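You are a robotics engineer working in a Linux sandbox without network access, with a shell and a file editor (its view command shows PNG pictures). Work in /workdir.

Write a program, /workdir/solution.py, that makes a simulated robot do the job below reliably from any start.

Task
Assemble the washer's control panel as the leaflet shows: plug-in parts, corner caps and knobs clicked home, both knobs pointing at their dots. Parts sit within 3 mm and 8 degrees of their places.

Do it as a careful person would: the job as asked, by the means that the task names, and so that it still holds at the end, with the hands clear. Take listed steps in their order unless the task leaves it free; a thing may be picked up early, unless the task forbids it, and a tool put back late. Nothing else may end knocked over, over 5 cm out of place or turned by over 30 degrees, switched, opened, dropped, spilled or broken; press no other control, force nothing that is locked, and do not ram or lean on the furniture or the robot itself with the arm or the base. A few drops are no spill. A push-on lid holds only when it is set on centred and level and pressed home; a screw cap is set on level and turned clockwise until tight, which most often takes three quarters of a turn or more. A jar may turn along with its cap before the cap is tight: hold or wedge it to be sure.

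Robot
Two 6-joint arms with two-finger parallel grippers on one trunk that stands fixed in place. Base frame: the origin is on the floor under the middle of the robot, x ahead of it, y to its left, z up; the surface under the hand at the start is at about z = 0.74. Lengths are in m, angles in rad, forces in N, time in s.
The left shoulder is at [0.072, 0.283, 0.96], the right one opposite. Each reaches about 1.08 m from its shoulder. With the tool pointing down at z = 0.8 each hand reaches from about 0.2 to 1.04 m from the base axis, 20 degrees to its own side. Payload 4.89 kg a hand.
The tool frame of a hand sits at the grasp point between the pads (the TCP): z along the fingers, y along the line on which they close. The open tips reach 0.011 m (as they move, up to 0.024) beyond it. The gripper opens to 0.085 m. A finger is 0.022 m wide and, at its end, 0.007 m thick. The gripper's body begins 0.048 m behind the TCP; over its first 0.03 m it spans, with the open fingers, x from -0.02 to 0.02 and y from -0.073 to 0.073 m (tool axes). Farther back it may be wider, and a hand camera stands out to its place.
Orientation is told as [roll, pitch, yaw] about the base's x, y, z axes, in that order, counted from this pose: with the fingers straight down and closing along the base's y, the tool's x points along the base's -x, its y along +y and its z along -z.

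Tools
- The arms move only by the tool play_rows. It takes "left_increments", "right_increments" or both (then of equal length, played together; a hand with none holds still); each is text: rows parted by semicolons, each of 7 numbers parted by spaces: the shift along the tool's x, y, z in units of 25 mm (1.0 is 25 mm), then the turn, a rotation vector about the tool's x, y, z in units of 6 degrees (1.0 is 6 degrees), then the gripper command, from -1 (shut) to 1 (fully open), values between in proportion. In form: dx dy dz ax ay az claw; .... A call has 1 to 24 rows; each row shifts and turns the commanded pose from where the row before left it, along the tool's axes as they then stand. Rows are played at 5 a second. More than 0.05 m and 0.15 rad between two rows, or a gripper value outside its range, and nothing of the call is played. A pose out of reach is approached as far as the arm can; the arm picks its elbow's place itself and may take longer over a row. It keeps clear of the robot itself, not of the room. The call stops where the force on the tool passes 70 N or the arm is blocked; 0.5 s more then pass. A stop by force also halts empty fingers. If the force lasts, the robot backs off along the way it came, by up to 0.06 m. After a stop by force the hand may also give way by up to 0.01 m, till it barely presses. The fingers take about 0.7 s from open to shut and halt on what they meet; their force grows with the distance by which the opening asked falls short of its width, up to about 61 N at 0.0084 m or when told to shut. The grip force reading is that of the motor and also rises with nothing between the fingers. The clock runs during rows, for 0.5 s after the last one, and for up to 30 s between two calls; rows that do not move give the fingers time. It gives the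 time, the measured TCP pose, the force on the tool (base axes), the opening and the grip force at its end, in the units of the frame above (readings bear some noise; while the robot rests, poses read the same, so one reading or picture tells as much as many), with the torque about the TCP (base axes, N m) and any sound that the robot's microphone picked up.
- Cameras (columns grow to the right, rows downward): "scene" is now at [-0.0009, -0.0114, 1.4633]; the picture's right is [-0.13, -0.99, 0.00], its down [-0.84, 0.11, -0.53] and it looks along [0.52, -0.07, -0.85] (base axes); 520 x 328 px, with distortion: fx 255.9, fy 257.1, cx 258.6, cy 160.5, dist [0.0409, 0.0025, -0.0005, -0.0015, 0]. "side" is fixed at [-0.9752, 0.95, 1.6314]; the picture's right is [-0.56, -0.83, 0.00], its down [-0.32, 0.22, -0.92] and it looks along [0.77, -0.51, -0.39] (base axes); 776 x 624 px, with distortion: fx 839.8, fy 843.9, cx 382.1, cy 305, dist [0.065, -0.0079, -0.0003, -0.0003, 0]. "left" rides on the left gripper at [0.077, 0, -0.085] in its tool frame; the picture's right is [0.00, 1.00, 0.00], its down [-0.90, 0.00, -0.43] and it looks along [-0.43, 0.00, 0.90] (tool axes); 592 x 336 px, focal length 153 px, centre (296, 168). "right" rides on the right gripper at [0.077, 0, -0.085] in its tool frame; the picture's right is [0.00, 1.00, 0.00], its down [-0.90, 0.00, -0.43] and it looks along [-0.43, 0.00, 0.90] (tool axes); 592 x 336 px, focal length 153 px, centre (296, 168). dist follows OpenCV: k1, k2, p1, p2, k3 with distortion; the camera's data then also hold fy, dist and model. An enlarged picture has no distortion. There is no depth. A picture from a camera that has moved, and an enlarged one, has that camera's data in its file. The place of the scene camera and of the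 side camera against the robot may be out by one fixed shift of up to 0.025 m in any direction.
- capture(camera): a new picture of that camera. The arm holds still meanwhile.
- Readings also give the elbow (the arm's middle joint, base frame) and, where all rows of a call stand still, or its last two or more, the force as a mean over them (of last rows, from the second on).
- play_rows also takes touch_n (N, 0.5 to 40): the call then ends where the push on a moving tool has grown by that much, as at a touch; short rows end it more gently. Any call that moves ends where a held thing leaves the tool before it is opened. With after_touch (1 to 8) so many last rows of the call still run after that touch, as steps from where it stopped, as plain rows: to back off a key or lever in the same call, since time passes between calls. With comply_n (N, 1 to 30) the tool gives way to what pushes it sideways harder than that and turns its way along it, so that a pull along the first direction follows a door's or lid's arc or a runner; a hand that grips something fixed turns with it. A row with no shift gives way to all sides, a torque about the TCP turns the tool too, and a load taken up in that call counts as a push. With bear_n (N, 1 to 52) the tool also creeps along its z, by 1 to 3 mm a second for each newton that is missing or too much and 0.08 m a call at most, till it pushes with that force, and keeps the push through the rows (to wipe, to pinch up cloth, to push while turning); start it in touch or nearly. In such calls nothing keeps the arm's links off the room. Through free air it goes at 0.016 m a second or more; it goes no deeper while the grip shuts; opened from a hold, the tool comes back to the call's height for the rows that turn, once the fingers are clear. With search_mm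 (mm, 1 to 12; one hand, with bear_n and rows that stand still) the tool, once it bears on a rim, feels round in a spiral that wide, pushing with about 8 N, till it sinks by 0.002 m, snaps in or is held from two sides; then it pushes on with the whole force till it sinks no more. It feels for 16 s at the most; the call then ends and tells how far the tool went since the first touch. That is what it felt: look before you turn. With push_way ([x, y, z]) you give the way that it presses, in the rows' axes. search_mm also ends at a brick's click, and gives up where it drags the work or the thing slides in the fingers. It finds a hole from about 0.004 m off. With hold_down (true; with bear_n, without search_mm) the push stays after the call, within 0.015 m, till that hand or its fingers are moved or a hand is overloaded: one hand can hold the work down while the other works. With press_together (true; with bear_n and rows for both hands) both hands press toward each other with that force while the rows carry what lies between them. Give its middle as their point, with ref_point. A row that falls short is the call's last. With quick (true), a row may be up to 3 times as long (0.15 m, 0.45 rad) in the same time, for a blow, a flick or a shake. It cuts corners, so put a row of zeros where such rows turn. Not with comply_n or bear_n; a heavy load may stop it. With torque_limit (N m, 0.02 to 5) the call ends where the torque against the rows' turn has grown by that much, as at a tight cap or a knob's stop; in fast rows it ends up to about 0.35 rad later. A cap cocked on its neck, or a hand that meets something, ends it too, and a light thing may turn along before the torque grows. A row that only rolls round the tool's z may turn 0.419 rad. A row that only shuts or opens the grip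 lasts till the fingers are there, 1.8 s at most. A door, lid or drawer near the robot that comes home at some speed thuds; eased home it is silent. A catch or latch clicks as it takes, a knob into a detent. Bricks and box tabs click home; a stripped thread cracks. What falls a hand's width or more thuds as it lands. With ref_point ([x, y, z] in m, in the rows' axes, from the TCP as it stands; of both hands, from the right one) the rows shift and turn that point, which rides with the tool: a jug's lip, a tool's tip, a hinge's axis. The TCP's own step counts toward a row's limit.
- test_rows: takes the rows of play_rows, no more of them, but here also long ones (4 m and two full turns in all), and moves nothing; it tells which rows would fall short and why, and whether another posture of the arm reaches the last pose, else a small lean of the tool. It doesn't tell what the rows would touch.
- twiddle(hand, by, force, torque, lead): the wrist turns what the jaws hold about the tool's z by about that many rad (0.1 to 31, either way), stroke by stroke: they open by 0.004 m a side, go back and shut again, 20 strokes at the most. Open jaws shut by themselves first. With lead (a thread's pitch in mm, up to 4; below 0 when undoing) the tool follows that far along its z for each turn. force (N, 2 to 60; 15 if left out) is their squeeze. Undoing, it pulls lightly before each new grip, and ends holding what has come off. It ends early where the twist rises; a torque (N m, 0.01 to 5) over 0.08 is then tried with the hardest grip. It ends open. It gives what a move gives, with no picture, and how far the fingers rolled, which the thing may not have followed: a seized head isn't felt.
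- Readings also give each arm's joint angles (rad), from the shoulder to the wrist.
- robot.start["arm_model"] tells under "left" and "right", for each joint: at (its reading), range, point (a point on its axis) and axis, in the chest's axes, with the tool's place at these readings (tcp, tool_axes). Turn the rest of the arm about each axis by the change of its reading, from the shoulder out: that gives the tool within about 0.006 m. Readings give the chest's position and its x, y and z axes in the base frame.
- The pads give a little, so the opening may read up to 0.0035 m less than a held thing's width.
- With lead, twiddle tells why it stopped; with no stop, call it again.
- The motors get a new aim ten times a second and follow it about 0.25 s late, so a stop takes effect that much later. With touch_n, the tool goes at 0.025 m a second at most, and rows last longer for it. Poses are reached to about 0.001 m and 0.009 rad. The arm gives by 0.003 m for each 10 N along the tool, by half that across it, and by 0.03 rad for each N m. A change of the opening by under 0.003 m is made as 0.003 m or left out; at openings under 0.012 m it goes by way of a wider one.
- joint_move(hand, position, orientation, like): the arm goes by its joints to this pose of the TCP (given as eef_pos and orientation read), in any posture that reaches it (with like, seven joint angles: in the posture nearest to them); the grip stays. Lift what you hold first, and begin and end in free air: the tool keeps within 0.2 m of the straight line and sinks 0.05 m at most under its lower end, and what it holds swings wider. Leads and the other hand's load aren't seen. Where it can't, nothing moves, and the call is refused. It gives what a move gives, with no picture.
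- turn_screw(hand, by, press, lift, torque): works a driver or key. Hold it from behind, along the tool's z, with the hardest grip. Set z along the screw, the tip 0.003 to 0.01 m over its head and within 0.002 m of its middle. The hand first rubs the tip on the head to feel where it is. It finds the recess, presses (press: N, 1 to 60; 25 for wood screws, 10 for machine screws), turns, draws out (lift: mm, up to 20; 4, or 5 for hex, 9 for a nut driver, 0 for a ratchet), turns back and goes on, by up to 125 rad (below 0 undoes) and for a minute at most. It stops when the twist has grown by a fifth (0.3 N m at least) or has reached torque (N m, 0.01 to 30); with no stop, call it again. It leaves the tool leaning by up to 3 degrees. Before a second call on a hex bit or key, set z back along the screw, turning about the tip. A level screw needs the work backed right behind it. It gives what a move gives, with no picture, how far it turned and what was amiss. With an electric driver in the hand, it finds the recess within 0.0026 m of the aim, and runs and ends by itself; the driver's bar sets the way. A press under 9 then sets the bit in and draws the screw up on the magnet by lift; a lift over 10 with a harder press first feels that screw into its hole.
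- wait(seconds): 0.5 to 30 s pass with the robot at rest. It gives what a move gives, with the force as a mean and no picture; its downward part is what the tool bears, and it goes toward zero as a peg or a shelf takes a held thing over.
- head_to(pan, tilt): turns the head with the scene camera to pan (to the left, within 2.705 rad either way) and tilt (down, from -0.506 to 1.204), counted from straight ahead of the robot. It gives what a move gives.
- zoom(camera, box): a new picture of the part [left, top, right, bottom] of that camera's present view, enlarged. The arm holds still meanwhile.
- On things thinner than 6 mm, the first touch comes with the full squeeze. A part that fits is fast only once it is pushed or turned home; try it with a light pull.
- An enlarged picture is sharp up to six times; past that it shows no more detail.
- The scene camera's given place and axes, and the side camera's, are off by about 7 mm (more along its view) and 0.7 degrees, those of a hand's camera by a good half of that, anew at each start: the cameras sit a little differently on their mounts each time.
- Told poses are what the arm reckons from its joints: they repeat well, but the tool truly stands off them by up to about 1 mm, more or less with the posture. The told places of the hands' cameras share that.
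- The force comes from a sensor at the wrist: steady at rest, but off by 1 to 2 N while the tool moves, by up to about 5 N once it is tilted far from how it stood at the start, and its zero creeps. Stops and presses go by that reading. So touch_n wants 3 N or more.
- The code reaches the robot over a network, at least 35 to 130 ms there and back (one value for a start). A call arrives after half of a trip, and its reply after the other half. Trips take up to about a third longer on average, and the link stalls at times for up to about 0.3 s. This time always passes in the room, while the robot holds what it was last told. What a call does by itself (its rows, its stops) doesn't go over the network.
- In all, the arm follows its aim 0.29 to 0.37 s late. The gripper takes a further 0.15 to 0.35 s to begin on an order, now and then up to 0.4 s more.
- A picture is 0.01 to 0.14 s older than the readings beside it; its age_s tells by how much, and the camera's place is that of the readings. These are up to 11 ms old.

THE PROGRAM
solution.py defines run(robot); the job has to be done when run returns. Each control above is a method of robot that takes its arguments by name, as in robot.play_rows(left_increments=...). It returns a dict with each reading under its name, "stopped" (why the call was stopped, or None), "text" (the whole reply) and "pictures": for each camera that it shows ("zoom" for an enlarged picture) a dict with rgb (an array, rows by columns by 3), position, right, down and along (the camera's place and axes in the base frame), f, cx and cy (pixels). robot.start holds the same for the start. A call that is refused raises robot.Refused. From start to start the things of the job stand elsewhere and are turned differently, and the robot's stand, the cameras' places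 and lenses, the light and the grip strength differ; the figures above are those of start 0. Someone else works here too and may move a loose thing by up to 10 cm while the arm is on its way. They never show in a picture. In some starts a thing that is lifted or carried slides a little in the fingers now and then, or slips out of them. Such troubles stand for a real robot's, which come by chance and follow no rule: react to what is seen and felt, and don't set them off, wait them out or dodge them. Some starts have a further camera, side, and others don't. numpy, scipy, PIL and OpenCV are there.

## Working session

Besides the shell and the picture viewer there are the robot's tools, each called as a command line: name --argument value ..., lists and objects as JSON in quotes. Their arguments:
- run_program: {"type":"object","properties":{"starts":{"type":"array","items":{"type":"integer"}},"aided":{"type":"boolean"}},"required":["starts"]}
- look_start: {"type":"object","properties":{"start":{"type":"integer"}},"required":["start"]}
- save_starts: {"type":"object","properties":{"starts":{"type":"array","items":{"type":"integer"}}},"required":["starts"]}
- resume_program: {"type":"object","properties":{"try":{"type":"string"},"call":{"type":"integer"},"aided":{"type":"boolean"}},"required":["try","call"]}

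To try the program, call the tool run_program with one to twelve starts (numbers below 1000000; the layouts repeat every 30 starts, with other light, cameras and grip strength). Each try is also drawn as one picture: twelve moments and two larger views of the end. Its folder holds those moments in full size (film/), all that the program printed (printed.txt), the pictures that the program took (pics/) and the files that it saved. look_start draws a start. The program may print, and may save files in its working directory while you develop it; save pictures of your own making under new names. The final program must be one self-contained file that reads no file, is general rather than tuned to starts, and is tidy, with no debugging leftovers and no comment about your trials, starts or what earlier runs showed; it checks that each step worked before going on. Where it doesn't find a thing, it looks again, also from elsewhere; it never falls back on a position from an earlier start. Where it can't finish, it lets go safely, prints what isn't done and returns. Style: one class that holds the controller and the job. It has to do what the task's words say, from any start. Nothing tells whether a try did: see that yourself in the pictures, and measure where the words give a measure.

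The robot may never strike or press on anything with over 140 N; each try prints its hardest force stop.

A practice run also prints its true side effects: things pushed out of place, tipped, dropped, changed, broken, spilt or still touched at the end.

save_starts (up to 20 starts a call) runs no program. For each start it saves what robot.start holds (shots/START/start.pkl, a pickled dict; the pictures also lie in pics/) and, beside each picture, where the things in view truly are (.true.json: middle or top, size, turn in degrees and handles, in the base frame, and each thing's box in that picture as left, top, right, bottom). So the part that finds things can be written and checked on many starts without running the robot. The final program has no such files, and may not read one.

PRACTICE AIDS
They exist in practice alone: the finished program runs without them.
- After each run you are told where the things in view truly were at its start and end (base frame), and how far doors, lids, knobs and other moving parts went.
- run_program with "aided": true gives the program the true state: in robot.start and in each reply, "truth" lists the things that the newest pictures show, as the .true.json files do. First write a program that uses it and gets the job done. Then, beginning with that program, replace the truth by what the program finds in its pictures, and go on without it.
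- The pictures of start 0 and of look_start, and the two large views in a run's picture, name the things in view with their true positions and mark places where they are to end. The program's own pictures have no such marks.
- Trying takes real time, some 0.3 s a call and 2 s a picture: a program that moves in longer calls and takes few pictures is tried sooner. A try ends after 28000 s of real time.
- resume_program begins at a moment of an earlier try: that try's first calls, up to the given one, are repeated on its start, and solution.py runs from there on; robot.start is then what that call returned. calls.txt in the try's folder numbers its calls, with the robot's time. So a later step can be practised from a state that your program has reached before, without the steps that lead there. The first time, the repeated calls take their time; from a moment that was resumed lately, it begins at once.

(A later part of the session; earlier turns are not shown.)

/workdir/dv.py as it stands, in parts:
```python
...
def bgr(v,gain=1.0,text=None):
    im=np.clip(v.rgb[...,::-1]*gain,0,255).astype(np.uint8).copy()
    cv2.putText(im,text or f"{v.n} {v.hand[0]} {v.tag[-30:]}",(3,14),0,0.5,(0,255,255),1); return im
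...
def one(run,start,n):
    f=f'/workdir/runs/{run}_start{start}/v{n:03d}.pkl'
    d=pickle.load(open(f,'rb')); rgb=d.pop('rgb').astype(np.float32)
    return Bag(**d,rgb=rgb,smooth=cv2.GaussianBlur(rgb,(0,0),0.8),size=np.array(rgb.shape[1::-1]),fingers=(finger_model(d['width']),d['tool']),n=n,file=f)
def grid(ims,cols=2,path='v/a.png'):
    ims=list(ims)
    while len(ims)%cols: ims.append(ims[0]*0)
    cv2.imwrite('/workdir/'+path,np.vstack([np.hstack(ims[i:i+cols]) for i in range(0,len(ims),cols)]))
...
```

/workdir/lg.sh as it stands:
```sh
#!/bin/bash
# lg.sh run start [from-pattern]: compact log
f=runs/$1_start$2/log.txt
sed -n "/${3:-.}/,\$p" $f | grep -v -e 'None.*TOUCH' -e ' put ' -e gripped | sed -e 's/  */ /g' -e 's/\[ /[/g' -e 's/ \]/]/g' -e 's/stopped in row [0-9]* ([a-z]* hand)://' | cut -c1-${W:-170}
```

run_program --starts '[30,31,32,33,34,35,36,37]'

```text
start 30: the program crashed; ended at 822 s after 498 calls; force stops 0; side effects: none; picture: runs/019_start30/film.png
truly, at the start (base frame, m): control board middle [0.504, -0.045, 0.768], turned -91.0 degrees; power button middle [0.594, -0.268, 0.756], turned -103.0 degrees; programme button middle [0.602, 0.034, 0.756], turned -78.0 degrees; programme button middle [0.578, -0.373, 0.756], turned -45.0 degrees; programme button middle [0.62, -0.2, 0.756], turned -17.0 degrees; programme button middle [0.527, -0.422, 0.756], turned 124.0 degrees; start button middle [0.427, -0.331, 0.756], turned -76.0 degrees; panel fascia middle [0.341, -0.045, 0.75], turned -95.0 degrees; motor relay middle [0.61, 0.086, 0.748], turned 37.0 degrees; pump relay middle [0.471, 0.145, 0.748], turned -48.0 degrees; valve relay middle [0.294, 0.195, 0.748], turned -111.0 degrees; fuse carrier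 middle [0.582, 0.283, 0.745], turned -140.0 degrees; display module middle [0.582, 0.216, 0.752], turned 115.0 degrees; round buzzer middle [0.673, 0.228, 0.749], turned -39.0 degrees; corner cap middle [0.651, 0.023, 0.748], turned 37.0 degrees; corner cap middle [0.495, 0.195, 0.748], turned 87.0 degrees
truly, at the end (base frame, m): control board middle [0.505, -0.045, 0.768], turned -91.0 degrees; power button middle [0.594, -0.268, 0.756], turned -103.0 degrees; programme button middle [0.609, 0.035, 0.756], turned -77.0 degrees; programme button middle [0.578, -0.373, 0.756], turned -45.0 degrees; programme button middle [0.62, -0.2, 0.756], turned -17.0 degrees; programme button middle [0.527, -0.422, 0.756], turned 124.0 degrees; start button middle [0.427, -0.331, 0.756], turned -76.0 degrees; panel fascia middle [0.341, -0.045, 0.75], turned -95.0 degrees; motor relay middle [0.53, 0.016, 0.763], turned -91.0 degrees; pump relay middle [0.528, -0.108, 0.763], turned -92.0 degrees; valve relay middle [0.501, 0.077, 0.763], turned -91.0 degrees; fuse carrier middle [0.499, -0.125, 0.763], turned -91.0 degrees; display module middle [0.582, 0.216, 0.752], turned 115.0 degrees; round buzzer middle [0.497, -0.167, 0.762], turned -40.0 degrees; corner cap middle [0.651, 0.023, 0.748], turned 37.0 degrees; corner cap middle [0.495, 0.195, 0.748], turned 87.0 degrees
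blue relay: it slipped out of the fingers
blue relay: it slipped out of the fingers
fuse: it does not sit right
fuse: it was not found
Traceback (most recent call last):
  File "solution.py", line 1595, in run
    PanelAssembler(robot).assemble()
    ~~~~~~~~~~~~~~~~~~~~~~~~~~~~~~^^
  File "solution.py", line 1586, in assemble
    stage()
    ~~~~~^^
  File "solution.py", line 1571, in build
    if not self.do_step(step):
           ~~~~~~~~~~~~^^^^^^
  File "solution.py", line 1556, in do_step
    self.recover(part, stubborn=efforts[part.name] > 4)
    ~~~~~~~~~~~~^^^^^^^^^^^^^^^^^^^^^^^^^^^^^^^^^^^^^^^
  File "solution.py", line 1538, in recover
    T = self.inspect(part, blob.place)
  File "solution.py", line 1208, in inspect
    guesses += tumble_search(part, middle, portraits or views, views, self.random)
               ~~~~~~~~~~~~~^^^^^^^^^^^^^^^^^^^^^^^^^^^^^^^^^^^^^^^^^^^^^^^^^^^^^^
  File "solution.py", line 640, in tumble_search
    centre, spread = bounds(bodies).mean(0)
    ^^^^^^^^^^^^^^
ValueError: too many values to unpack (expected 2)

start 31: the program crashed; ended at 621 s after 372 calls; force stops 0; side effects: none; picture: runs/019_start31/film.png
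truly, at the start (base frame, m): control board middle [0.588, 0.069, 0.768], turned 71.0 degrees; power button middle [0.352, -0.154, 0.756], turned -144.0 degrees; programme button middle [0.455, 0.024, 0.756], turned -33.0 degrees; programme button middle [0.318, -0.099, 0.756], turned 77.0 degrees; programme button middle [0.547, -0.196, 0.756], turned 70.0 degrees; programme button middle [0.567, -0.266, 0.756], turned -178.0 degrees; start button middle [0.373, -0.32, 0.756], turned 146.0 degrees; panel fascia middle [0.37, 0.1, 0.75], turned -90.0 degrees; motor relay middle [0.348, 0.53, 0.748], turned 70.0 degrees; pump relay middle [0.641, 0.439, 0.748], turned -167.0 degrees; valve relay middle [0.609, 0.283, 0.748], turned 156.0 degrees; fuse carrier middle [0.49, 0.511, 0.745], turned -88.0 degrees; display module middle [0.463, 0.374, 0.752], turned 78.0 degrees; round buzzer middle [0.454, 0.284, 0.749], turned 146.0 degrees; corner cap middle [0.555, 0.258, 0.748], turned -40.0 degrees; corner cap middle [0.653, 0.271, 0.748], turned -165.0 degrees
truly, at the end (base frame, m): control board middle [0.587, 0.069, 0.768], turned 72.0 degrees; power button middle [0.352, -0.154, 0.756], turned -144.0 degrees; programme button middle [0.455, 0.024, 0.756], turned -33.0 degrees; programme button middle [0.318, -0.099, 0.756], turned 77.0 degrees; programme button middle [0.547, -0.196, 0.756], turned 70.0 degrees; programme button middle [0.567, -0.266, 0.756], turned -178.0 degrees; start button middle [0.373, -0.32, 0.756], turned 146.0 degrees; panel fascia middle [0.37, 0.1, 0.75], turned -90.0 degrees; motor relay middle [0.545, 0.018, 0.763], turned 74.0 degrees; pump relay middle [0.584, 0.136, 0.763], turned 72.0 degrees; valve relay middle [0.555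, -0.048, 0.763], turned -108.0 degrees; fuse carrier middle [0.616, 0.144, 0.763], turned -108.0 degrees; display module middle [0.463, 0.374, 0.752], turned 78.0 degrees; round buzzer middle [0.631, 0.183, 0.762], turned 128.0 degrees; corner cap middle [0.555, 0.258, 0.748], turned -40.0 degrees; corner cap middle [0.653, 0.271, 0.748], turned -165.0 degrees
display: it was not found
Traceback (most recent call last):
  File "solution.py", line 1595, in run
    PanelAssembler(robot).assemble()
    ~~~~~~~~~~~~~~~~~~~~~~~~~~~~~~^^
  File "solution.py", line 1586, in assemble
    stage()
    ~~~~~^^
  File "solution.py", line 1571, in build
    if not self.do_step(step):
           ~~~~~~~~~~~~^^^^^^
  File "solution.py", line 1556, in do_step
    self.recover(part, stubborn=efforts[part.name] > 4)
    ~~~~~~~~~~~~^^^^^^^^^^^^^^^^^^^^^^^^^^^^^^^^^^^^^^^
  File "solution.py", line 1538, in recover
    T = self.inspect(part, blob.place)
  File "solution.py", line 1208, in inspect
    guesses += tumble_search(part, middle, portraits or views, views, self.random)
               ~~~~~~~~~~~~~^^^^^^^^^^^^^^^^^^^^^^^^^^^^^^^^^^^^^^^^^^^^^^^^^^^^^^
  File "solution.py", line 640, in tumble_search
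    centre, spread = bounds(bodies).mean(0)
    ^^^^^^^^^^^^^^
ValueError: too many values to unpack (expected 2)

start 32: the program ran to its end; ended at 1250 s after 792 calls; force stops 0; side effects: none; picture: runs/019_start32/film.png
truly, at the start (base frame, m): control board middle [0.477, -0.133, 0.768], turned -77.0 degrees; power button middle [0.261, -0.358, 0.756], turned 114.0 degrees; programme button middle [0.357, -0.376, 0.756], turned -159.0 degrees; programme button middle [0.611, -0.149, 0.756], turned 107.0 degrees; programme button middle [0.544, -0.406, 0.756], turned 113.0 degrees; programme button middle [0.404, -0.337, 0.756], turned -127.0 degrees; start button middle [0.681, -0.388, 0.756], turned -1.0 degrees; panel fascia middle [0.301, -0.111, 0.75], turned -88.0 degrees; motor relay middle [0.627, -0.06, 0.748], turned -32.0 degrees; pump relay middle [0.288, 0.222, 0.748], turned -179.0 degrees; valve relay middle [0.58, 0.095, 0.748], turned 12.0 degrees; fuse carrier middle [0.373, 0.276, 0.745], turned 26.0 degrees; display module middle [0.513, 0.133, 0.752], turned 95.0 degrees; round buzzer middle [0.652, 0.202, 0.749], turned -12.0 degrees; corner cap middle [0.463, 0.111, 0.748], turned -116.0 degrees; corner cap middle [0.337, 0.151, 0.748], turned 89.0 degrees
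truly, at the end (base frame, m): control board middle [0.477, -0.133, 0.768], turned -77.0 degrees; power button middle [0.428, -0.052, 0.774], turned -174.0 degrees; programme button middle [0.443, -0.122, 0.774], turned -63.0 degrees; programme button middle [0.46, -0.192, 0.774], turned 119.0 degrees; programme button middle [0.436, -0.087, 0.774], turned -175.0 degrees; programme button middle [0.452, -0.157, 0.774], turned -55.0 degrees; start button middle [0.468, -0.227, 0.774], turned 41.0 degrees; panel fascia middle [0.477, -0.133, 0.79], turned -77.0 degrees; motor relay middle [0.487, -0.067, 0.763], turned -78.0 degrees; valve relay middle [0.444, -0.015, 0.763], turned -76.0 degrees; fuse carrier middle [0.491, -0.212, 0.763], turned 103.0 degrees; display module middle [0.504, -0.127, 0.768], turned -77.0 degrees; round buzzer middle [0.498, -0.253, 0.762], turned 78.0 degrees; corner cap middle [0.544, -0.257, 0.792], turned -113.0 degrees; corner cap middle [0.41, -0.009, 0.792], turned 72.0 degrees; corner cap middle [0.484, 0.008, 0.792], turned 62.0 degrees
buzzer: it is no longer where it was
The panel is assembled.

start 33: the program ran to its end; ended at 375 s after 227 calls; force stops 0; side effects: none; picture: runs/019_start33/film.png
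truly, at the start (base frame, m): control board middle [0.57, 0.0, 0.768], turned -90.0 degrees; power button middle [0.678, -0.199, 0.756], turned -84.0 degrees; programme button middle [0.435, -0.263, 0.756], turned -154.0 degrees; programme button middle [0.656, -0.077, 0.756], turned -91.0 degrees; programme button middle [0.59, -0.386, 0.756], turned -175.0 degrees; programme button middle [0.412, -0.2, 0.756], turned -74.0 degrees; start button middle [0.536, -0.42, 0.756], turned 147.0 degrees; panel fascia middle [0.424, 0.029, 0.75], turned -97.0 degrees; motor relay middle [0.743, 0.348, 0.748], turned -4.0 degrees; pump relay middle [0.676, -0.036, 0.748], turned -87.0 degrees; valve relay middle [0.574, 0.389, 0.748], turned -129.0 degrees; fuse carrier middle [0.528, 0.321, 0.745], turned -13.0 degrees; display module middle [0.56, 0.248, 0.752], turned 20.0 degrees; round buzzer middle [0.54, 0.178, 0.749], turned 93.0 degrees; corner cap middle [0.651, 0.169, 0.748], turned -117.0 degrees; corner cap middle [0.397, 0.243, 0.748], turned -123.0 degrees
truly, at the end (base frame, m): control board middle [0.57, 0.0, 0.768], turned -90.0 degrees; power button middle [0.678, -0.199, 0.756], turned -84.0 degrees; programme button middle [0.435, -0.263, 0.756], turned -154.0 degrees; programme button middle [0.656, -0.077, 0.756], turned -91.0 degrees; programme button middle [0.59, -0.386, 0.756], turned -175.0 degrees; programme button middle [0.412, -0.2, 0.756], turned -74.0 degrees; start button middle [0.536, -0.42, 0.756], turned 147.0 degrees; panel fascia middle [0.424, 0.029, 0.75], turned -97.0 degrees; motor relay middle [0.741, 0.348, 0.748], turned -33.0 degrees; pump relay middle [0.594, -0.062, 0.763], turned 91.0 degrees; valve relay middle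 [0.564, 0.122, 0.763], turned -90.0 degrees; fuse carrier middle [0.528, 0.321, 0.745], turned -13.0 degrees; display module middle [0.56, 0.248, 0.752], turned 20.0 degrees; round buzzer middle [0.54, 0.178, 0.749], turned 93.0 degrees; corner cap middle [0.651, 0.169, 0.748], turned -117.0 degrees; corner cap middle [0.397, 0.243, 0.748], turned -123.0 degrees
orange relay: it is no longer where it was
blue relay: the left arm has no clear way
blue relay: the left arm has no clear way
blue relay: the left arm has no clear way
blue relay: the left arm has no clear way
blue relay: the left arm has no clear way
blue relay: the left arm has no clear way
blue relay: the left arm has no clear way
blue relay: the left arm has no clear way
blue relay: the left arm has no clear way
blue relay: the left arm has no clear way
blue relay: the left arm has no clear way
blue relay: the left arm has no clear way
blue relay: the left arm has no clear way
blue relay: the left arm has no clear way
blue relay: the left arm has no clear way
blue relay: the left arm has no clear way
blue relay: the left arm has no clear way
blue relay: the left arm has no clear way
blue relay: the left arm has no clear way
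blue relay: the left arm has no clear way
blue relay: the left arm has no clear way
blue relay: the left arm has no clear way
blue relay: the left arm has no clear way
Not done: blue relay, buzzer, fuse, display, red button, white button, white button, white button, white button, green button, fascia, corner cap, corner cap, corner cap, corner cap, knob, knob

start 34: the program crashed; ended at 922 s after 613 calls; force stops 0; side effects: none; picture: runs/019_start34/film.png
truly, at the start (base frame, m): control board middle [0.456, -0.079, 0.768], turned -94.0 degrees; power button middle [0.431, -0.355, 0.756], turned 175.0 degrees; programme button middle [0.689, -0.326, 0.756], turned -103.0 degrees; programme button middle [0.642, -0.303, 0.756], turned -19.0 degrees; programme button middle [0.498, -0.27, 0.756], turned -59.0 degrees; programme button middle [0.296, -0.331, 0.756], turned -177.0 degrees; start button middle [0.432, -0.442, 0.756], turned -49.0 degrees; panel fascia middle [0.289, -0.135, 0.75], turned -82.0 degrees; motor relay middle [0.519, 0.187, 0.748], turned -48.0 degrees; pump relay middle [0.578, 0.092, 0.748], turned 120.0 degrees; valve relay middle [0.519, 0.105, 0.748], turned 23.0 degrees; fuse carrier middle [0.603, -0.012, 0.745], turned -82.0 degrees; display module middle [0.665, 0.286, 0.752], turned 23.0 degrees; round buzzer middle [0.266, 0.281, 0.749], turned 134.0 degrees; corner cap middle [0.363, 0.054, 0.748], turned 120.0 degrees; corner cap middle [0.371, 0.184, 0.748], turned 71.0 degrees
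truly, at the end (base frame, m): control board middle [0.456, -0.078, 0.768], turned -94.0 degrees; power button middle [0.434, 0.013, 0.774], turned -160.0 degrees; programme button middle [0.431, -0.022, 0.774], turned -48.0 degrees; programme button middle [0.428, -0.058, 0.774], turned 37.0 degrees; programme button middle [0.423, -0.13, 0.774], turned -33.0 degrees; programme button middle [0.425, -0.094, 0.774], turned -121.0 degrees; start button middle [0.419, -0.166, 0.774], turned 7.0 degrees; panel fascia middle [0.456, -0.078, 0.79], turned -95.0 degrees; motor relay middle [0.485, -0.018, 0.763], turned 86.0 degrees; pump relay middle [0.476, -0.142, 0.763], turned -94.0 degrees; valve relay middle [0.46, 0.044, 0.763], turned -94.0 degrees; fuse carrier middle [0.446, -0.158, 0.763], turned -94.0 degrees; display module middle [0.484, -0.081, 0.768], turned -95.0 degrees; round buzzer middle [0.441, -0.2, 0.762], turned 129.0 degrees; corner cap middle [0.429, 0.06, 0.792], turned 116.0 degrees; corner cap middle [0.371, 0.184, 0.748], turned 71.0 degrees
corner cap: it does not sit right
Traceback (most recent call last):
  File "solution.py", line 1595, in run
    PanelAssembler(robot).assemble()
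    ~~~~~~~~~~~~~~~~~~~~~~~~~~~~~~^^
  File "solution.py", line 1586, in assemble
    stage()
    ~~~~~^^
  File "solution.py", line 1571, in build
    if not self.do_step(step):
           ~~~~~~~~~~~~^^^^^^
  File "solution.py", line 1556, in do_step
    self.recover(part, stubborn=efforts[part.name] > 4)
    ~~~~~~~~~~~~^^^^^^^^^^^^^^^^^^^^^^^^^^^^^^^^^^^^^^^
  File "solution.py", line 1536, in recover
    T, blob = self.find_fallen(part), stubborn and part is not FASCIA and self.likeliest(part, self.loose)
              ~~~~~~~~~~~~~~~~^^^^^^
  File "solution.py", line 1230, in find_fallen
    T = None if middle is None else self.inspect(part, middle, views)
                                    ~~~~~~~~~~~~^^^^^^^^^^^^^^^^^^^^^
  File "solution.py", line 1208, in inspect
    guesses += tumble_search(part, middle, portraits or views, views, self.random)
               ~~~~~~~~~~~~~^^^^^^^^^^^^^^^^^^^^^^^^^^^^^^^^^^^^^^^^^^^^^^^^^^^^^^
  File "solution.py", line 640, in tumble_search
    centre, spread = bounds(bodies).mean(0)
    ^^^^^^^^^^^^^^
ValueError: too many values to unpack (expected 2)

start 35: the program crashed; ended at 446 s after 267 calls; force stops 0; side effects: none; picture: runs/019_start35/film.png
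truly, at the start (base frame, m): control board middle [0.485, 0.028, 0.768], turned -87.0 degrees; power button middle [0.599, -0.306, 0.756], turned 117.0 degrees; programme button middle [0.451, -0.352, 0.756], turned -135.0 degrees; programme button middle [0.53, -0.276, 0.756], turned 72.0 degrees; programme button middle [0.595, -0.124, 0.756], turned -9.0 degrees; programme button middle [0.583, -0.262, 0.756], turned 50.0 degrees; start button middle [0.236, -0.052, 0.756], turned -46.0 degrees; panel fascia middle [0.32, 0.0, 0.75], turned -90.0 degrees; motor relay middle [0.51, 0.482, 0.748], turned 51.0 degrees; pump relay middle [0.485, 0.227, 0.748], turned 67.0 degrees; valve relay middle [0.59, 0.387, 0.748], turned -82.0 degrees; fuse carrier middle [0.617, 0.335, 0.745], turned 110.0 degrees; display module middle [0.422, 0.408, 0.752], turned 89.0 degrees; round buzzer middle [0.652, 0.395, 0.749], turned -160.0 degrees; corner cap middle [0.411, 0.211, 0.748], turned -21.0 degrees; corner cap middle [0.502, 0.296, 0.748], turned 72.0 degrees
truly, at the end (base frame, m): control board middle [0.485, 0.027, 0.768], turned -87.0 degrees; power button middle [0.599, -0.306, 0.756], turned 117.0 degrees; programme button middle [0.451, -0.352, 0.756], turned -135.0 degrees; programme button middle [0.53, -0.276, 0.756], turned 72.0 degrees; programme button middle [0.595, -0.124, 0.756], turned -9.0 degrees; programme button middle [0.583, -0.262, 0.756], turned 50.0 degrees; start button middle [0.236, -0.052, 0.756], turned -46.0 degrees; panel fascia middle [0.32, 0.0, 0.75], turned -90.0 degrees; motor relay middle [0.506, 0.09, 0.764], turned -87.0 degrees; pump relay middle [0.512, -0.034, 0.763], turned 93.0 degrees; valve relay middle [0.473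, 0.149, 0.763], turned -86.0 degrees; fuse carrier middle [0.65, 0.281, 0.745], turned 111.0 degrees; display module middle [0.422, 0.408, 0.752], turned 89.0 degrees; round buzzer middle [0.485, -0.095, 0.762], turned -158.0 degrees; corner cap middle [0.411, 0.211, 0.748], turned -21.0 degrees; corner cap middle [0.502, 0.296, 0.748], turned 72.0 degrees
buzzer: it does not sit right
Traceback (most recent call last):
  File "solution.py", line 1595, in run
    PanelAssembler(robot).assemble()
    ~~~~~~~~~~~~~~~~~~~~~~~~~~~~~~^^
  File "solution.py", line 1586, in assemble
    stage()
    ~~~~~^^
  File "solution.py", line 1571, in build
    if not self.do_step(step):
           ~~~~~~~~~~~~^^^^^^
  File "solution.py", line 1556, in do_step
    self.recover(part, stubborn=efforts[part.name] > 4)
    ~~~~~~~~~~~~^^^^^^^^^^^^^^^^^^^^^^^^^^^^^^^^^^^^^^^
  File "solution.py", line 1536, in recover
    T, blob = self.find_fallen(part), stubborn and part is not FASCIA and self.likeliest(part, self.loose)
              ~~~~~~~~~~~~~~~~^^^^^^
  File "solution.py", line 1230, in find_fallen
    T = None if middle is None else self.inspect(part, middle, views)
                                    ~~~~~~~~~~~~^^^^^^^^^^^^^^^^^^^^^
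  File "solution.py", line 1208, in inspect
    guesses += tumble_search(part, middle, portraits or views, views, self.random)
               ~~~~~~~~~~~~~^^^^^^^^^^^^^^^^^^^^^^^^^^^^^^^^^^^^^^^^^^^^^^^^^^^^^^
  File "solution.py", line 640, in tumble_search
    centre, spread = bounds(bodies).mean(0)
    ^^^^^^^^^^^^^^
ValueError: too many values to unpack (expected 2)

start 36: the program ran to its end; ended at 1068 s after 724 calls; force stops 0; side effects: none; picture: runs/019_start36/film.png
truly, at the start (base frame, m): control board middle [0.576, -0.103, 0.768], turned -89.0 degrees; power button middle [0.68, -0.131, 0.756], turned -58.0 degrees; programme button middle [0.685, -0.253, 0.756], turned 155.0 degrees; programme button middle [0.627, -0.364, 0.756], turned -77.0 degrees; programme button middle [0.549, -0.299, 0.756], turned -15.0 degrees; programme button middle [0.42, -0.331, 0.756], turned -93.0 degrees; start button middle [0.677, -0.21, 0.756], turned 22.0 degrees; panel fascia middle [0.445, -0.09, 0.75], turned -89.0 degrees; motor relay middle [0.692, 0.036, 0.748], turned 169.0 degrees; pump relay middle [0.563, 0.232, 0.748], turned -151.0 degrees; valve relay middle [0.622, 0.127, 0.748], turned 50.0 degrees; fuse carrier middle [0.709, 0.27, 0.745], turned -87.0 degrees; display module middle [0.439, 0.25, 0.752], turned 83.0 degrees; round buzzer middle [0.731, 0.193, 0.749], turned 54.0 degrees; corner cap middle [0.458, 0.09, 0.748], turned -114.0 degrees; corner cap middle [0.623, 0.196, 0.748], turned -128.0 degrees
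truly, at the end (base frame, m): control board middle [0.576, -0.102, 0.768], turned -89.0 degrees; power button middle [0.545, -0.012, 0.774], turned -27.0 degrees; programme button middle [0.547, -0.12, 0.774], turned -113.0 degrees; programme button middle [0.546, -0.048, 0.774], turned -16.0 degrees; programme button middle [0.548, -0.156, 0.774], turned -14.0 degrees; programme button middle [0.546, -0.084, 0.774], turned -32.0 degrees; start button middle [0.548, -0.192, 0.774], turned 53.0 degrees; panel fascia middle [0.577, -0.101, 0.79], turned -89.0 degrees; motor relay middle [0.599, -0.039, 0.763], turned 90.0 degrees; pump relay middle [0.601, -0.163, 0.763], turned -89.0 degrees; valve relay middle [0.568, 0.02, 0.763], turned 91.0 degrees; fuse carrier middle [0.574, -0.182, 0.763], turned -89.0 degrees; display module middle [0.604, -0.101, 0.768], turned 91.0 degrees; round buzzer middle [0.572, -0.224, 0.762], turned 56.0 degrees; corner cap middle [0.612, 0.035, 0.792], turned -112.0 degrees; corner cap middle [0.617, -0.237, 0.792], turned -157.0 degrees
The panel is assembled.

start 37: the program ran to its end; ended at 1048 s after 699 calls; force stops 0; side effects: none; picture: runs/019_start37/film.png
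truly, at the start (base frame, m): control board middle [0.549, 0.009, 0.768], turned -80.0 degrees; power button middle [0.663, -0.036, 0.756], turned -57.0 degrees; programme button middle [0.427, -0.344, 0.756], turned -126.0 degrees; programme button middle [0.571, -0.205, 0.756], turned 87.0 degrees; programme button middle [0.486, -0.414, 0.756], turned 30.0 degrees; programme button middle [0.37, -0.291, 0.756], turned -150.0 degrees; start button middle [0.595, -0.521, 0.756], turned -125.0 degrees; panel fascia middle [0.339, -0.095, 0.75], turned -93.0 degrees; motor relay middle [0.3, 0.115, 0.748], turned 63.0 degrees; pump relay middle [0.347, 0.095, 0.748], turned 174.0 degrees; valve relay middle [0.669, 0.273, 0.748], turned 78.0 degrees; fuse carrier middle [0.434, 0.326, 0.745], turned -177.0 degrees; display module middle [0.559, 0.304, 0.752], turned 1.0 degrees; round buzzer middle [0.332, 0.26, 0.749], turned 32.0 degrees; corner cap middle [0.521, 0.211, 0.748], turned -76.0 degrees; corner cap middle [0.443, 0.277, 0.748], turned -168.0 degrees
truly, at the end (base frame, m): control board middle [0.549, 0.009, 0.768], turned -80.0 degrees; power button middle [0.503, 0.092, 0.774], turned -47.0 degrees; programme button middle [0.51, 0.057, 0.774], turned -56.0 degrees; programme button middle [0.522, -0.014, 0.774], turned 157.0 degrees; programme button middle [0.516, 0.021, 0.774], turned 130.0 degrees; programme button middle [0.528, -0.049, 0.774], turned -140.0 degrees; start button middle [0.535, -0.085, 0.774], turned -55.0 degrees; panel fascia middle [0.548, 0.009, 0.79], turned -80.0 degrees; motor relay middle [0.561, 0.074, 0.763], turned -81.0 degrees; pump relay middle [0.583, -0.048, 0.763], turned 99.0 degrees; valve relay middle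 [0.521, 0.128, 0.764], turned 99.0 degrees; fuse carrier middle [0.559, -0.071, 0.763], turned 100.0 degrees; display module middle [0.576, 0.014, 0.768], turned 100.0 degrees; round buzzer middle [0.564, -0.113, 0.762], turned 43.0 degrees; corner cap middle [0.562, 0.149, 0.792], turned -36.0 degrees; corner cap middle [0.535, -0.132, 0.792], turned 144.0 degrees
The panel is assembled.
```

```bash
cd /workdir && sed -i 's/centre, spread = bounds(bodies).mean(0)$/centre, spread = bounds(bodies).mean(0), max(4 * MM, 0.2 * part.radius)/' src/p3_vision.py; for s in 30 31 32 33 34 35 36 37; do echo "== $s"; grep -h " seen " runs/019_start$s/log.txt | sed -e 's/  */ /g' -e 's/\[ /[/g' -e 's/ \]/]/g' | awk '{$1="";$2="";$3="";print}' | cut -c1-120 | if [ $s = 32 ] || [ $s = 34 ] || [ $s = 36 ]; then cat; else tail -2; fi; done
```

```text
== 30
   117 3 0.51 [-0.4 -0.6 0.] [0. 0. -0.] 0.51 [-1.3 0.7 -0.7] [2.3 3.4 2.3]
   132 3 0.49 [-0.5 -0.2 0.] [0. 0. -0.2] 0.63 [1.4 0.4 2.] [1.7 0.3 0.2]
== 31
   86 3 0.59 [-0.7 0.9 0.] [0. 0. -0.] 0.62 [-0.4 -0.2 0.2] [0.3 0.9 6.9]
   100 3 0.58 [-0.7 0.4 0.] [0. 0. -0.1] 0.64 [1.1 1.7 0.2] [4.4 -3.1 0.5]
== 32
   42 3 0.66 [-0.5 0.3 0.] [0. 0. -0.] 0.68 [-0.3 0. 0.8] [-1.3 0.6 1.6]
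   61 3 0.68 [0.3 -0.5 0.] [0. 0. -0.3] 0.88 [-0.5 0.5 0.2] [1.2 1.8 -0.3]
   76 3 0.6 [0.2 0.4 0.] [0. 0. -0.1] 0.78 [-0. 0.4 -0.] [1. -0.2 -0.4]
   103 3 0.61 [-0.1 -0.6 0.] [0. 0. -0.2] 0.66 [0.1 0.1 -0.6] [1.1 -2.8 0.8]
   120 3 0.62 [-0.5 -0.4 0.] [0. 0. -0.] 0.7 [-0.5 1.3 0.2] [3.1 2. -0.6]
   135 3 0.68 [-0. 0.3 0.] [0. 0. -0.1] 0.72 [-0. 0.2 -0.3] [0.3 -0.2 0.1]
   149 3 0.76 [-0.3 0.1 0.] [0. 0. 0.] 0.83 [0.1 -0.4 -0.2] [0.2 -0.3 -0.2]
   160 3 0.74 [-0.1 -0.2 0.] [0. 0. 0.] 0.91 [0.3 -0.1 0.3] [-0.3 0.3 1.3]
   171 3 0.76 [-0.3 -0.5 0.] [0. 0. 0.2] 0.82 [0.2 0.1 -0.1] [0. 0.3 -0.7]
   182 3 0.77 [-0.4 -0.1 0.] [0. 0. 0.2] 0.76 [0.4 0.2 0.2] [0.2 -0.1 0.]
   193 3 0.77 [-0.3 0.2 0.] [0. 0. 0.2] 0.8 [0.5 -0.2 -0.3] [0.1 -0.1 -3.4]
   203 3 0.77 [-0.3 -0.3 0.] [0. 0. 0.] 0.8 [0.3 0.1 -0.1] [-0.2 0. 2.9]
   215 3 0.84 [-0.7 0. 0.] [0. 0. 0.1] 0.85 [-0. 0. 0.1] [0.1 -0. -0.]
   226 3 0.72 [-0.3 1.7 0.] [0. 0. -0.1] 0.78 [0.5 -1. 0.5] [-0.7 -3.8 5.7]
   238 3 0.7 [0. 1. 0.] [0. 0. -0.1] 0.85 [-0.4 -0.6 0.6] [-2. -0.8 0.5]
   251 3 0.71 [-0.5 -0.7 0.] [0. 0. 0.] 0.74 [-0.3 -0.2 0.6] [1. 0.8 -6.6]
   263 3 0.7 [0. -0.7 0.] [0. 0. -0.1] 0.88 [-0.2 -0.3 0.5] [0.2 0.7 2.4]
   273 3 0.82 [-0.2 -0.3 0.] [0. 0. -0.] 0.96 [0.5 -0.4 0.8] [-0.4 -1.2 -0.8]
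   289 3 0.83 [-0. 0. 0.] [0. 0. -0.] 0.96 [0.3 -0.3 0.8] [0.3 0.5 -0.1]
== 33
   36 3 0.72 [0.5 -0.2 0.] [0. 0. 0.] 0.91 [0.2 -0.4 -0.1] [-1.5 -0.8 0.4]
   69 3 0.76 [0.2 -0.2 0.] [0. 0. -0.2] 0.96 [-0.3 0.5 0.7] [1.8 1.5 0.6]
== 34
   40 3 0.64 [-0.3 -0.3 0.] [0. 0. -0.] 0.81 [-0.5 -0.1 0.9] [1.2 1. 0.6]
   58 3 0.55 [0.2 0.7 0.] [0. 0. 0.] 0.66 [-0.7 0.2 -0.3] [0.8 2.2 0.2]
   73 3 0.54 [-0.1 -0.1 0.] [0. 0. 0.1] 0.73 [-0.5 -1.6 0.] [-3.9 1.5 0.8]
   87 3 0.52 [-0.2 1.4 0.] [0. 0. 0.1] 0.6 [0.2 0.5 -0.2] [2.6 -1.1 1.2]
   104 3 0.47 [0.1 1. 0.] [0. 0. 0.2] 0.64 [0.2 -0.6 1.4] [-1.8 -1.1 -0.]
   123 3 0.49 [-0.2 -0.4 0.] [0. 0. -0.1] 0.51 [0.3 1.8 -0.5] [3.2 -0.5 -0.3]
   134 3 0.64 [-0.1 -0. 0.] [0. 0. 0.1] 0.65 [-0.4 -0. 0.1] [1.3 0.4 2.1]
   145 3 0.63 [0.4 0.4 0.] [0. 0. 0.1] 0.75 [0.3 -0.6 -0.5] [-0. -0. -1.4]
   159 3 0.63 [-0.1 0.3 0.] [0. 0. 0.2] 0.56 [0.5 -0.2 0.] [-0.4 -0.8 -1.]
   171 3 0.63 [-0.2 0.3 0.] [0. 0. 0.2] 0.56 [0.4 0.1 0.3] [-0.1 -0.3 4.9]
   181 3 0.65 [-0.2 0.2 0.] [0. 0. 0.2] 0.69 [0.1 0. 0.3] [0.4 -0.5 2.4]
   191 3 0.66 [-0.1 0.8 0.] [0. 0. 0.] 0.76 [-0.8 -0.2 -1.] [-0. 0.2 -3.7]
   201 3 0.68 [-0.1 0.9 0.] [0. 0. -0.] 0.7 [0.1 0. -0.1] [-0. 0.2 -0.]
   213 3 0.71 [-0.5 0.1 0.] [0. 0. -0.1] 0.81 [-1.1 -1.9 1.2] [-1. 1.2 4.]
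== 35
   74 3 0.49 [0.7 1.5 0.] [0. 0. -0.2] 0.64 [0.3 0.7 1.1] [2.7 -1.8 1.1]
   85 3 0.55 [-0.4 -0.5 0.] [0. 0. -0.] 0.54 [-0.2 1.6 -1.2] [7.1 -2.1 -10.1]
== 36
   39 3 0.73 [-0.3 0.5 0.] [0. 0. -0.2] 0.95 [-0. -0.3 0.3] [-1. -0.1 0.5]
   56 3 0.73 [0.1 -0.2 0.] [0. 0. -0.1] 0.96 [-0.8 -0.1 -0.1] [-0.3 2.2 -0.5]
   77 3 0.73 [0.4 -0. 0.] [0. 0. 0.1] 0.94 [0.7 -0.2 -0.4] [0.1 -1.8 -1.3]
   90 3 0.73 [0.2 0.3 0.] [0. 0. -0.] 0.68 [0.1 0. -0.5] [1.7 -0.3 -1.5]
   109 3 0.74 [-0.2 -0.1 0.] [0. 0. 0.1] 0.93 [-0.5 0.3 0.3] [0.7 1.5 0.3]
   124 3 0.76 [-0. 0.3 0.] [0. 0. 0.1] 0.78 [0. -0. 0.] [0.1 -0.1 0.2]
   134 3 0.68 [0.2 -0.5 0.] [0. 0. 0.1] 0.7 [0.1 0.5 -0.1] [0.9 0.1 -3.4]
   145 3 0.67 [0.3 0.5 0.] [0. 0. 0.1] 0.73 [0.7 0.3 0.1] [0.4 -0.6 -4.9]
   156 3 0.64 [0.1 0.1 0.] [0. 0. 0.2] 0.57 [0.1 -0.1 -0.] [-0.7 -0.1 2.]
   166 3 0.67 [0.4 0.2 0.] [0. 0. 0.2] 0.62 [-0.1 0.4 0.1] [0.2 -0.2 -1.1]
   178 3 0.69 [0.2 0. 0.] [0. 0. 0.2] 0.71 [0.2 -0.1 0.2] [0.4 -0.2 -4.5]
   188 3 0.65 [0.3 0.5 0.] [0. 0. 0.1] 0.67 [0.1 -0.1 -0.1] [-0.4 -0. -1.6]
   199 3 0.69 [-0.2 0.5 0.] [0. 0. -0.1] 0.73 [0.1 -0.1 -0.1] [0.4 0.1 -0.]
   211 3 0.85 [0.3 0.4 0.] [0. 0. -0.2] 0.9 [-0.9 -0.9 0.7] [0.1 -0.5 0.7]
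   222 3 0.85 [0. 0.1 0.] [0. 0. -0.1] 0.94 [-1.1 -0.9 0.9] [-0.2 0.2 3.5]
   235 3 0.85 [0.2 0. 0.] [0. 0. -0.] 0.89 [0.2 -0.6 0.4] [0.6 0.1 -4.2]
   247 3 0.76 [1.3 4.4 0.] [0. 0. -1.9] 0.87 [-0.1 -0.7 0.8] [-0.1 0.6 -1.7]
   259 3 0.72 [-0.3 0.6 0.] [0. 0. 0.1] 0.9 [1. -0.2 0.3] [0.1 -0.6 1.]
   269 3 0.68 [-0. -0.5 0.] [0. 0. -0.] 0.89 [0.9 -0.5 0.9] [0.5 0. 0.9]
== 37
   247 3 0.85 [0.1 0.7 0.] [0. 0. 0.1] 0.97 [1. 0.7 0.1] [0.3 -0.6 0.1]
   257 3 0.86 [-0.5 -0.2 0.] [0. 0. 0.1] 0.98 [1. 0.5 0.9] [0.4 0.3 -0.3]
```

View /workdir/runs/019_start32/film.png

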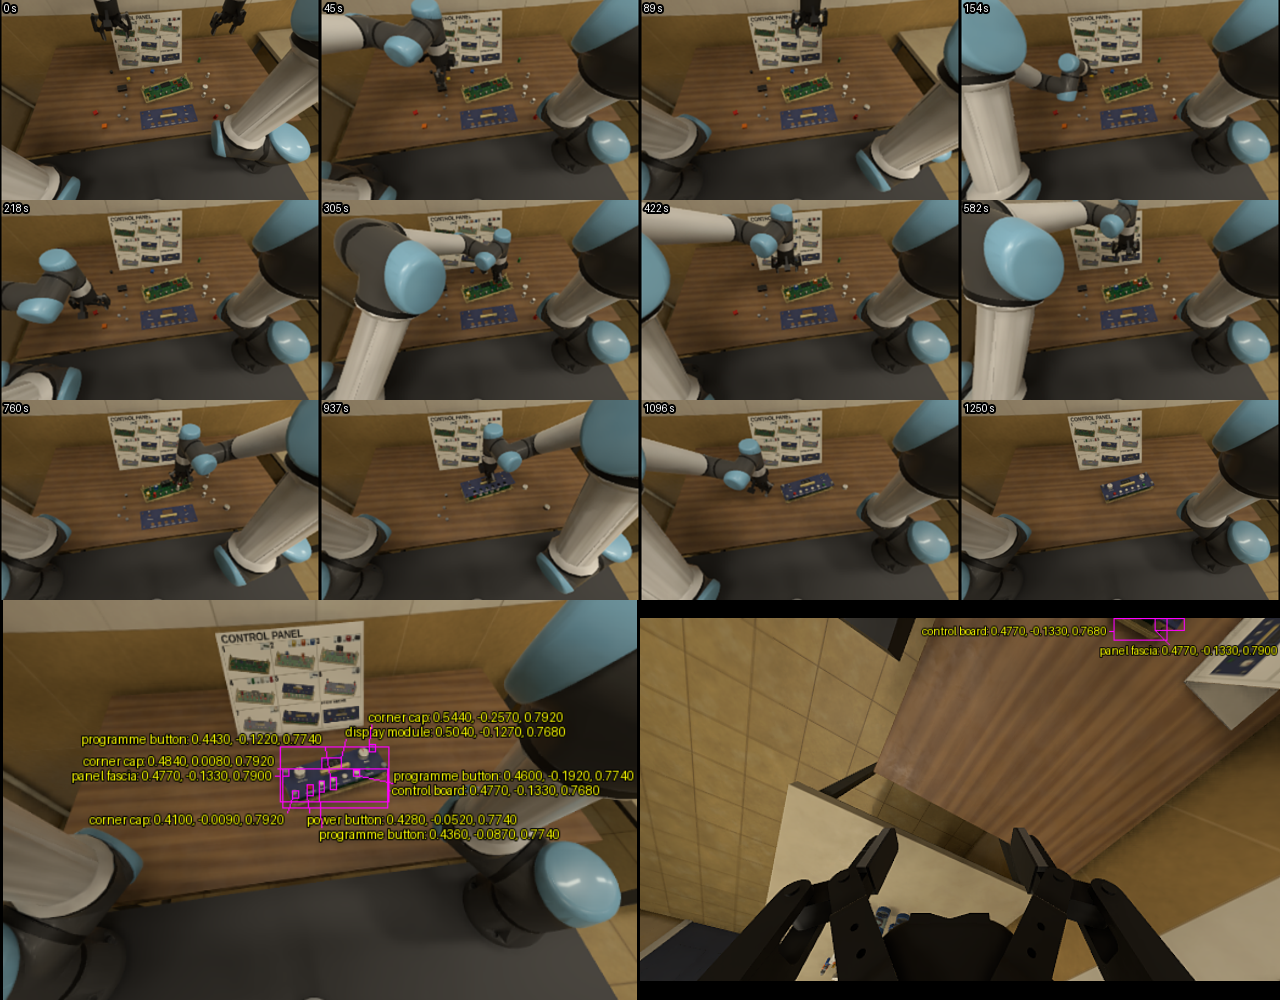

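```bash
cd /workdir && python3 - <<'EOF'
from dv import *
ims=[cv2.resize(bgr(one('019',s,n),1.3),None,fx=1.2,fy=1.2) for s,n in ((32,290),(36,270),(37,258),(35,86),(30,133),(34,214))]
grid(ims,2)
EOF
ls v | head -50; ./lg.sh 019 32 "PLAN knob" | head -40
```

```text
a.png
b.png
1137.1 c722 PLAN knob plumb right [459.7 -363.1 740.] [-0. -0. -98.3] -> [519.7 -225.4 784.2] [0. 0. -77.6] score 13.2 w 31.0 +9.0
1142.2 c724 pick 268 0.98 340 [-0.2 -0.2 0.] [0. 0. -0.1] 0.04
1146.2 c726 down [0.1 0.3 -0.4] [-0.1 0.2 0.]
1147.7 c728 load 269 [0.79] 420 [0.1 0.1 0.] [0.1 -0. 0.]
1150.3 c730 load 270 [0.78, 0.78, 0.19] 411 [0. 0. 0.] [-0.1 0.1 -0.]
1150.3 c731 board 271 0.85 406 [0.4 0.2 0.] [0. 0. 0.3]
1152.0 c733 load 272 [0.8, 0.8, 0.27] 316 [0. 0. -0.] [-0. -0.1 -0.1]
1152.0 c733 board 272 0.97 72 [0.2 0.3 0.] [0. 0. -0.]
1152.0 c733 off [0.2 -0.3 17.1] [0.1 -0.1 -0.]
1155.0 c734 push 4 [-0. -0.3 2.1] [0.2 -0. 0.] [0.7, 0.0, 0.8] 0.0307
1156.6 c735 push 12 [-0.1 -0.2 2.1] [0.1 -0. 0.] [-0.4, 0.3, 2.3] 0.0307
1158.5 c736 push 20 [-0.1 -0.2 2.1] [0.2 -0. 0.] [-0.1, 0.1, 2.5] 0.0307
1160.7 c737 ~ snap  TOUCH
1160.7 c737 push 30 [-0.4 -0.4 1.] [0.2 -0. 0.] [-2.6, 0.4, 1.5] 0.0307
1171.1 c745 seen 273 3 0.82 [-0.2 -0.3 0.] [0. 0. -0.] 0.96 [0.5 -0.4 0.8] [-0.4 -1.2 -0.8]
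1175.2 c748 examine knob 277 [(0.98, [0.0, 0.0, 1.0]), (0.94, [0.0, 0.0, -1.0]), (0.94, [-0.0, -0.0, -1.0]), (0.94, [0.0, -0.0, -1.0])]
1175.2 c748 mark 277 0.98 0.538
1175.2 c748 PLAN knob leaning right [310.8 -439.9 740.] [0. 0. 57.9] -> [430.8 -439.9 740.] [0. 0. 57.9] score 14.0 w 31.0 +9.0
1181.2 c750 pick 278 1.0 292 [0.2 0.1 0.] [0. 0. 0.1] 0.0395
1185.2 c752 down [0.2 -0.3 -0.8] [0. -0.1 -0.2]
1197.1 c760 examine knob 280 [(0.99, [0.0, 0.0, 1.0]), (0.97, [-0.0, -0.0, -1.0]), (0.97, [0.0, -0.0, -1.0]), (0.96, [-0.0, -0.0, -1.0])]
1197.1 c760 mark 280 0.99 0.559
1197.1 c760 PLAN knob plumb right [430.9 -440.1 740.] [0. 0. 57.9] -> [476.5 -30.4 784.2] [0. 0. -77.3] score 10.5 w 31.0 +9.0
1205.8 c763 pick 281 0.97 339 [0.2 -0.1 0.] [0. 0. 0.4] 0.0408
1209.8 c765 down [-0.2 0.2 -0.3] [-0.1 0.1 0.2]
1211.5 c767 load 282 [0.76] 413 [0.6 0.1 -0.] [-0. -0.2 -0.]
1220.2 c770 load 283 [0.73, 0.73, 0.1] 407 [-0. -0.1 0.] [0.1 0. -0.1]
1220.2 c771 board 284 0.86 389 [0.2 -0.2 0.] [0. 0. -0.]
1221.9 c773 load 285 [0.78, 0.78, 0.25] 311 [0. -0. -0.] [0.1 -0.1 0.1]
1221.9 c773 board 285 1.0 69 [-0.1 0.2 0.] [0. 0. 0.1]
1221.9 c773 off [-0.8 -0.5 15.4] [0.2 -0.2 -0.1]
1223.4 c775 load 286 [0.77, 0.76, 0.27] 315 [0. 0. 0.] [-0. -0. -0.1]
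1223.4 c775 board 286 1.0 69 [0. -0. 0.] [0. 0. -0.]
1223.4 c775 off [0.7 0.2 15.7] [0.1 -0.1 -0.]
1224.9 c777 load 287 [0.75, 0.75, 0.27] 313 [0. 0. 0.] [-0. 0. -0.]
1224.9 c777 board 287 0.99 71 [0.1 -0.3 0.] [0. 0. -0.]
1224.9 c777 off [-0.3 0.7 15.4] [0.1 -0.1 -0.]
1226.4 c779 load 288 [0.76, 0.76, 0.27] 313 [-0. 0. -0.] [-0. -0. 0.1]
1226.4 c779 board 288 1.0 70 [-0.2 0.2 0.] [0. 0. 0.]
1226.4 c779 off [-0.6 -0.3 15.6] [0.1 -0.1 -0.1]
```

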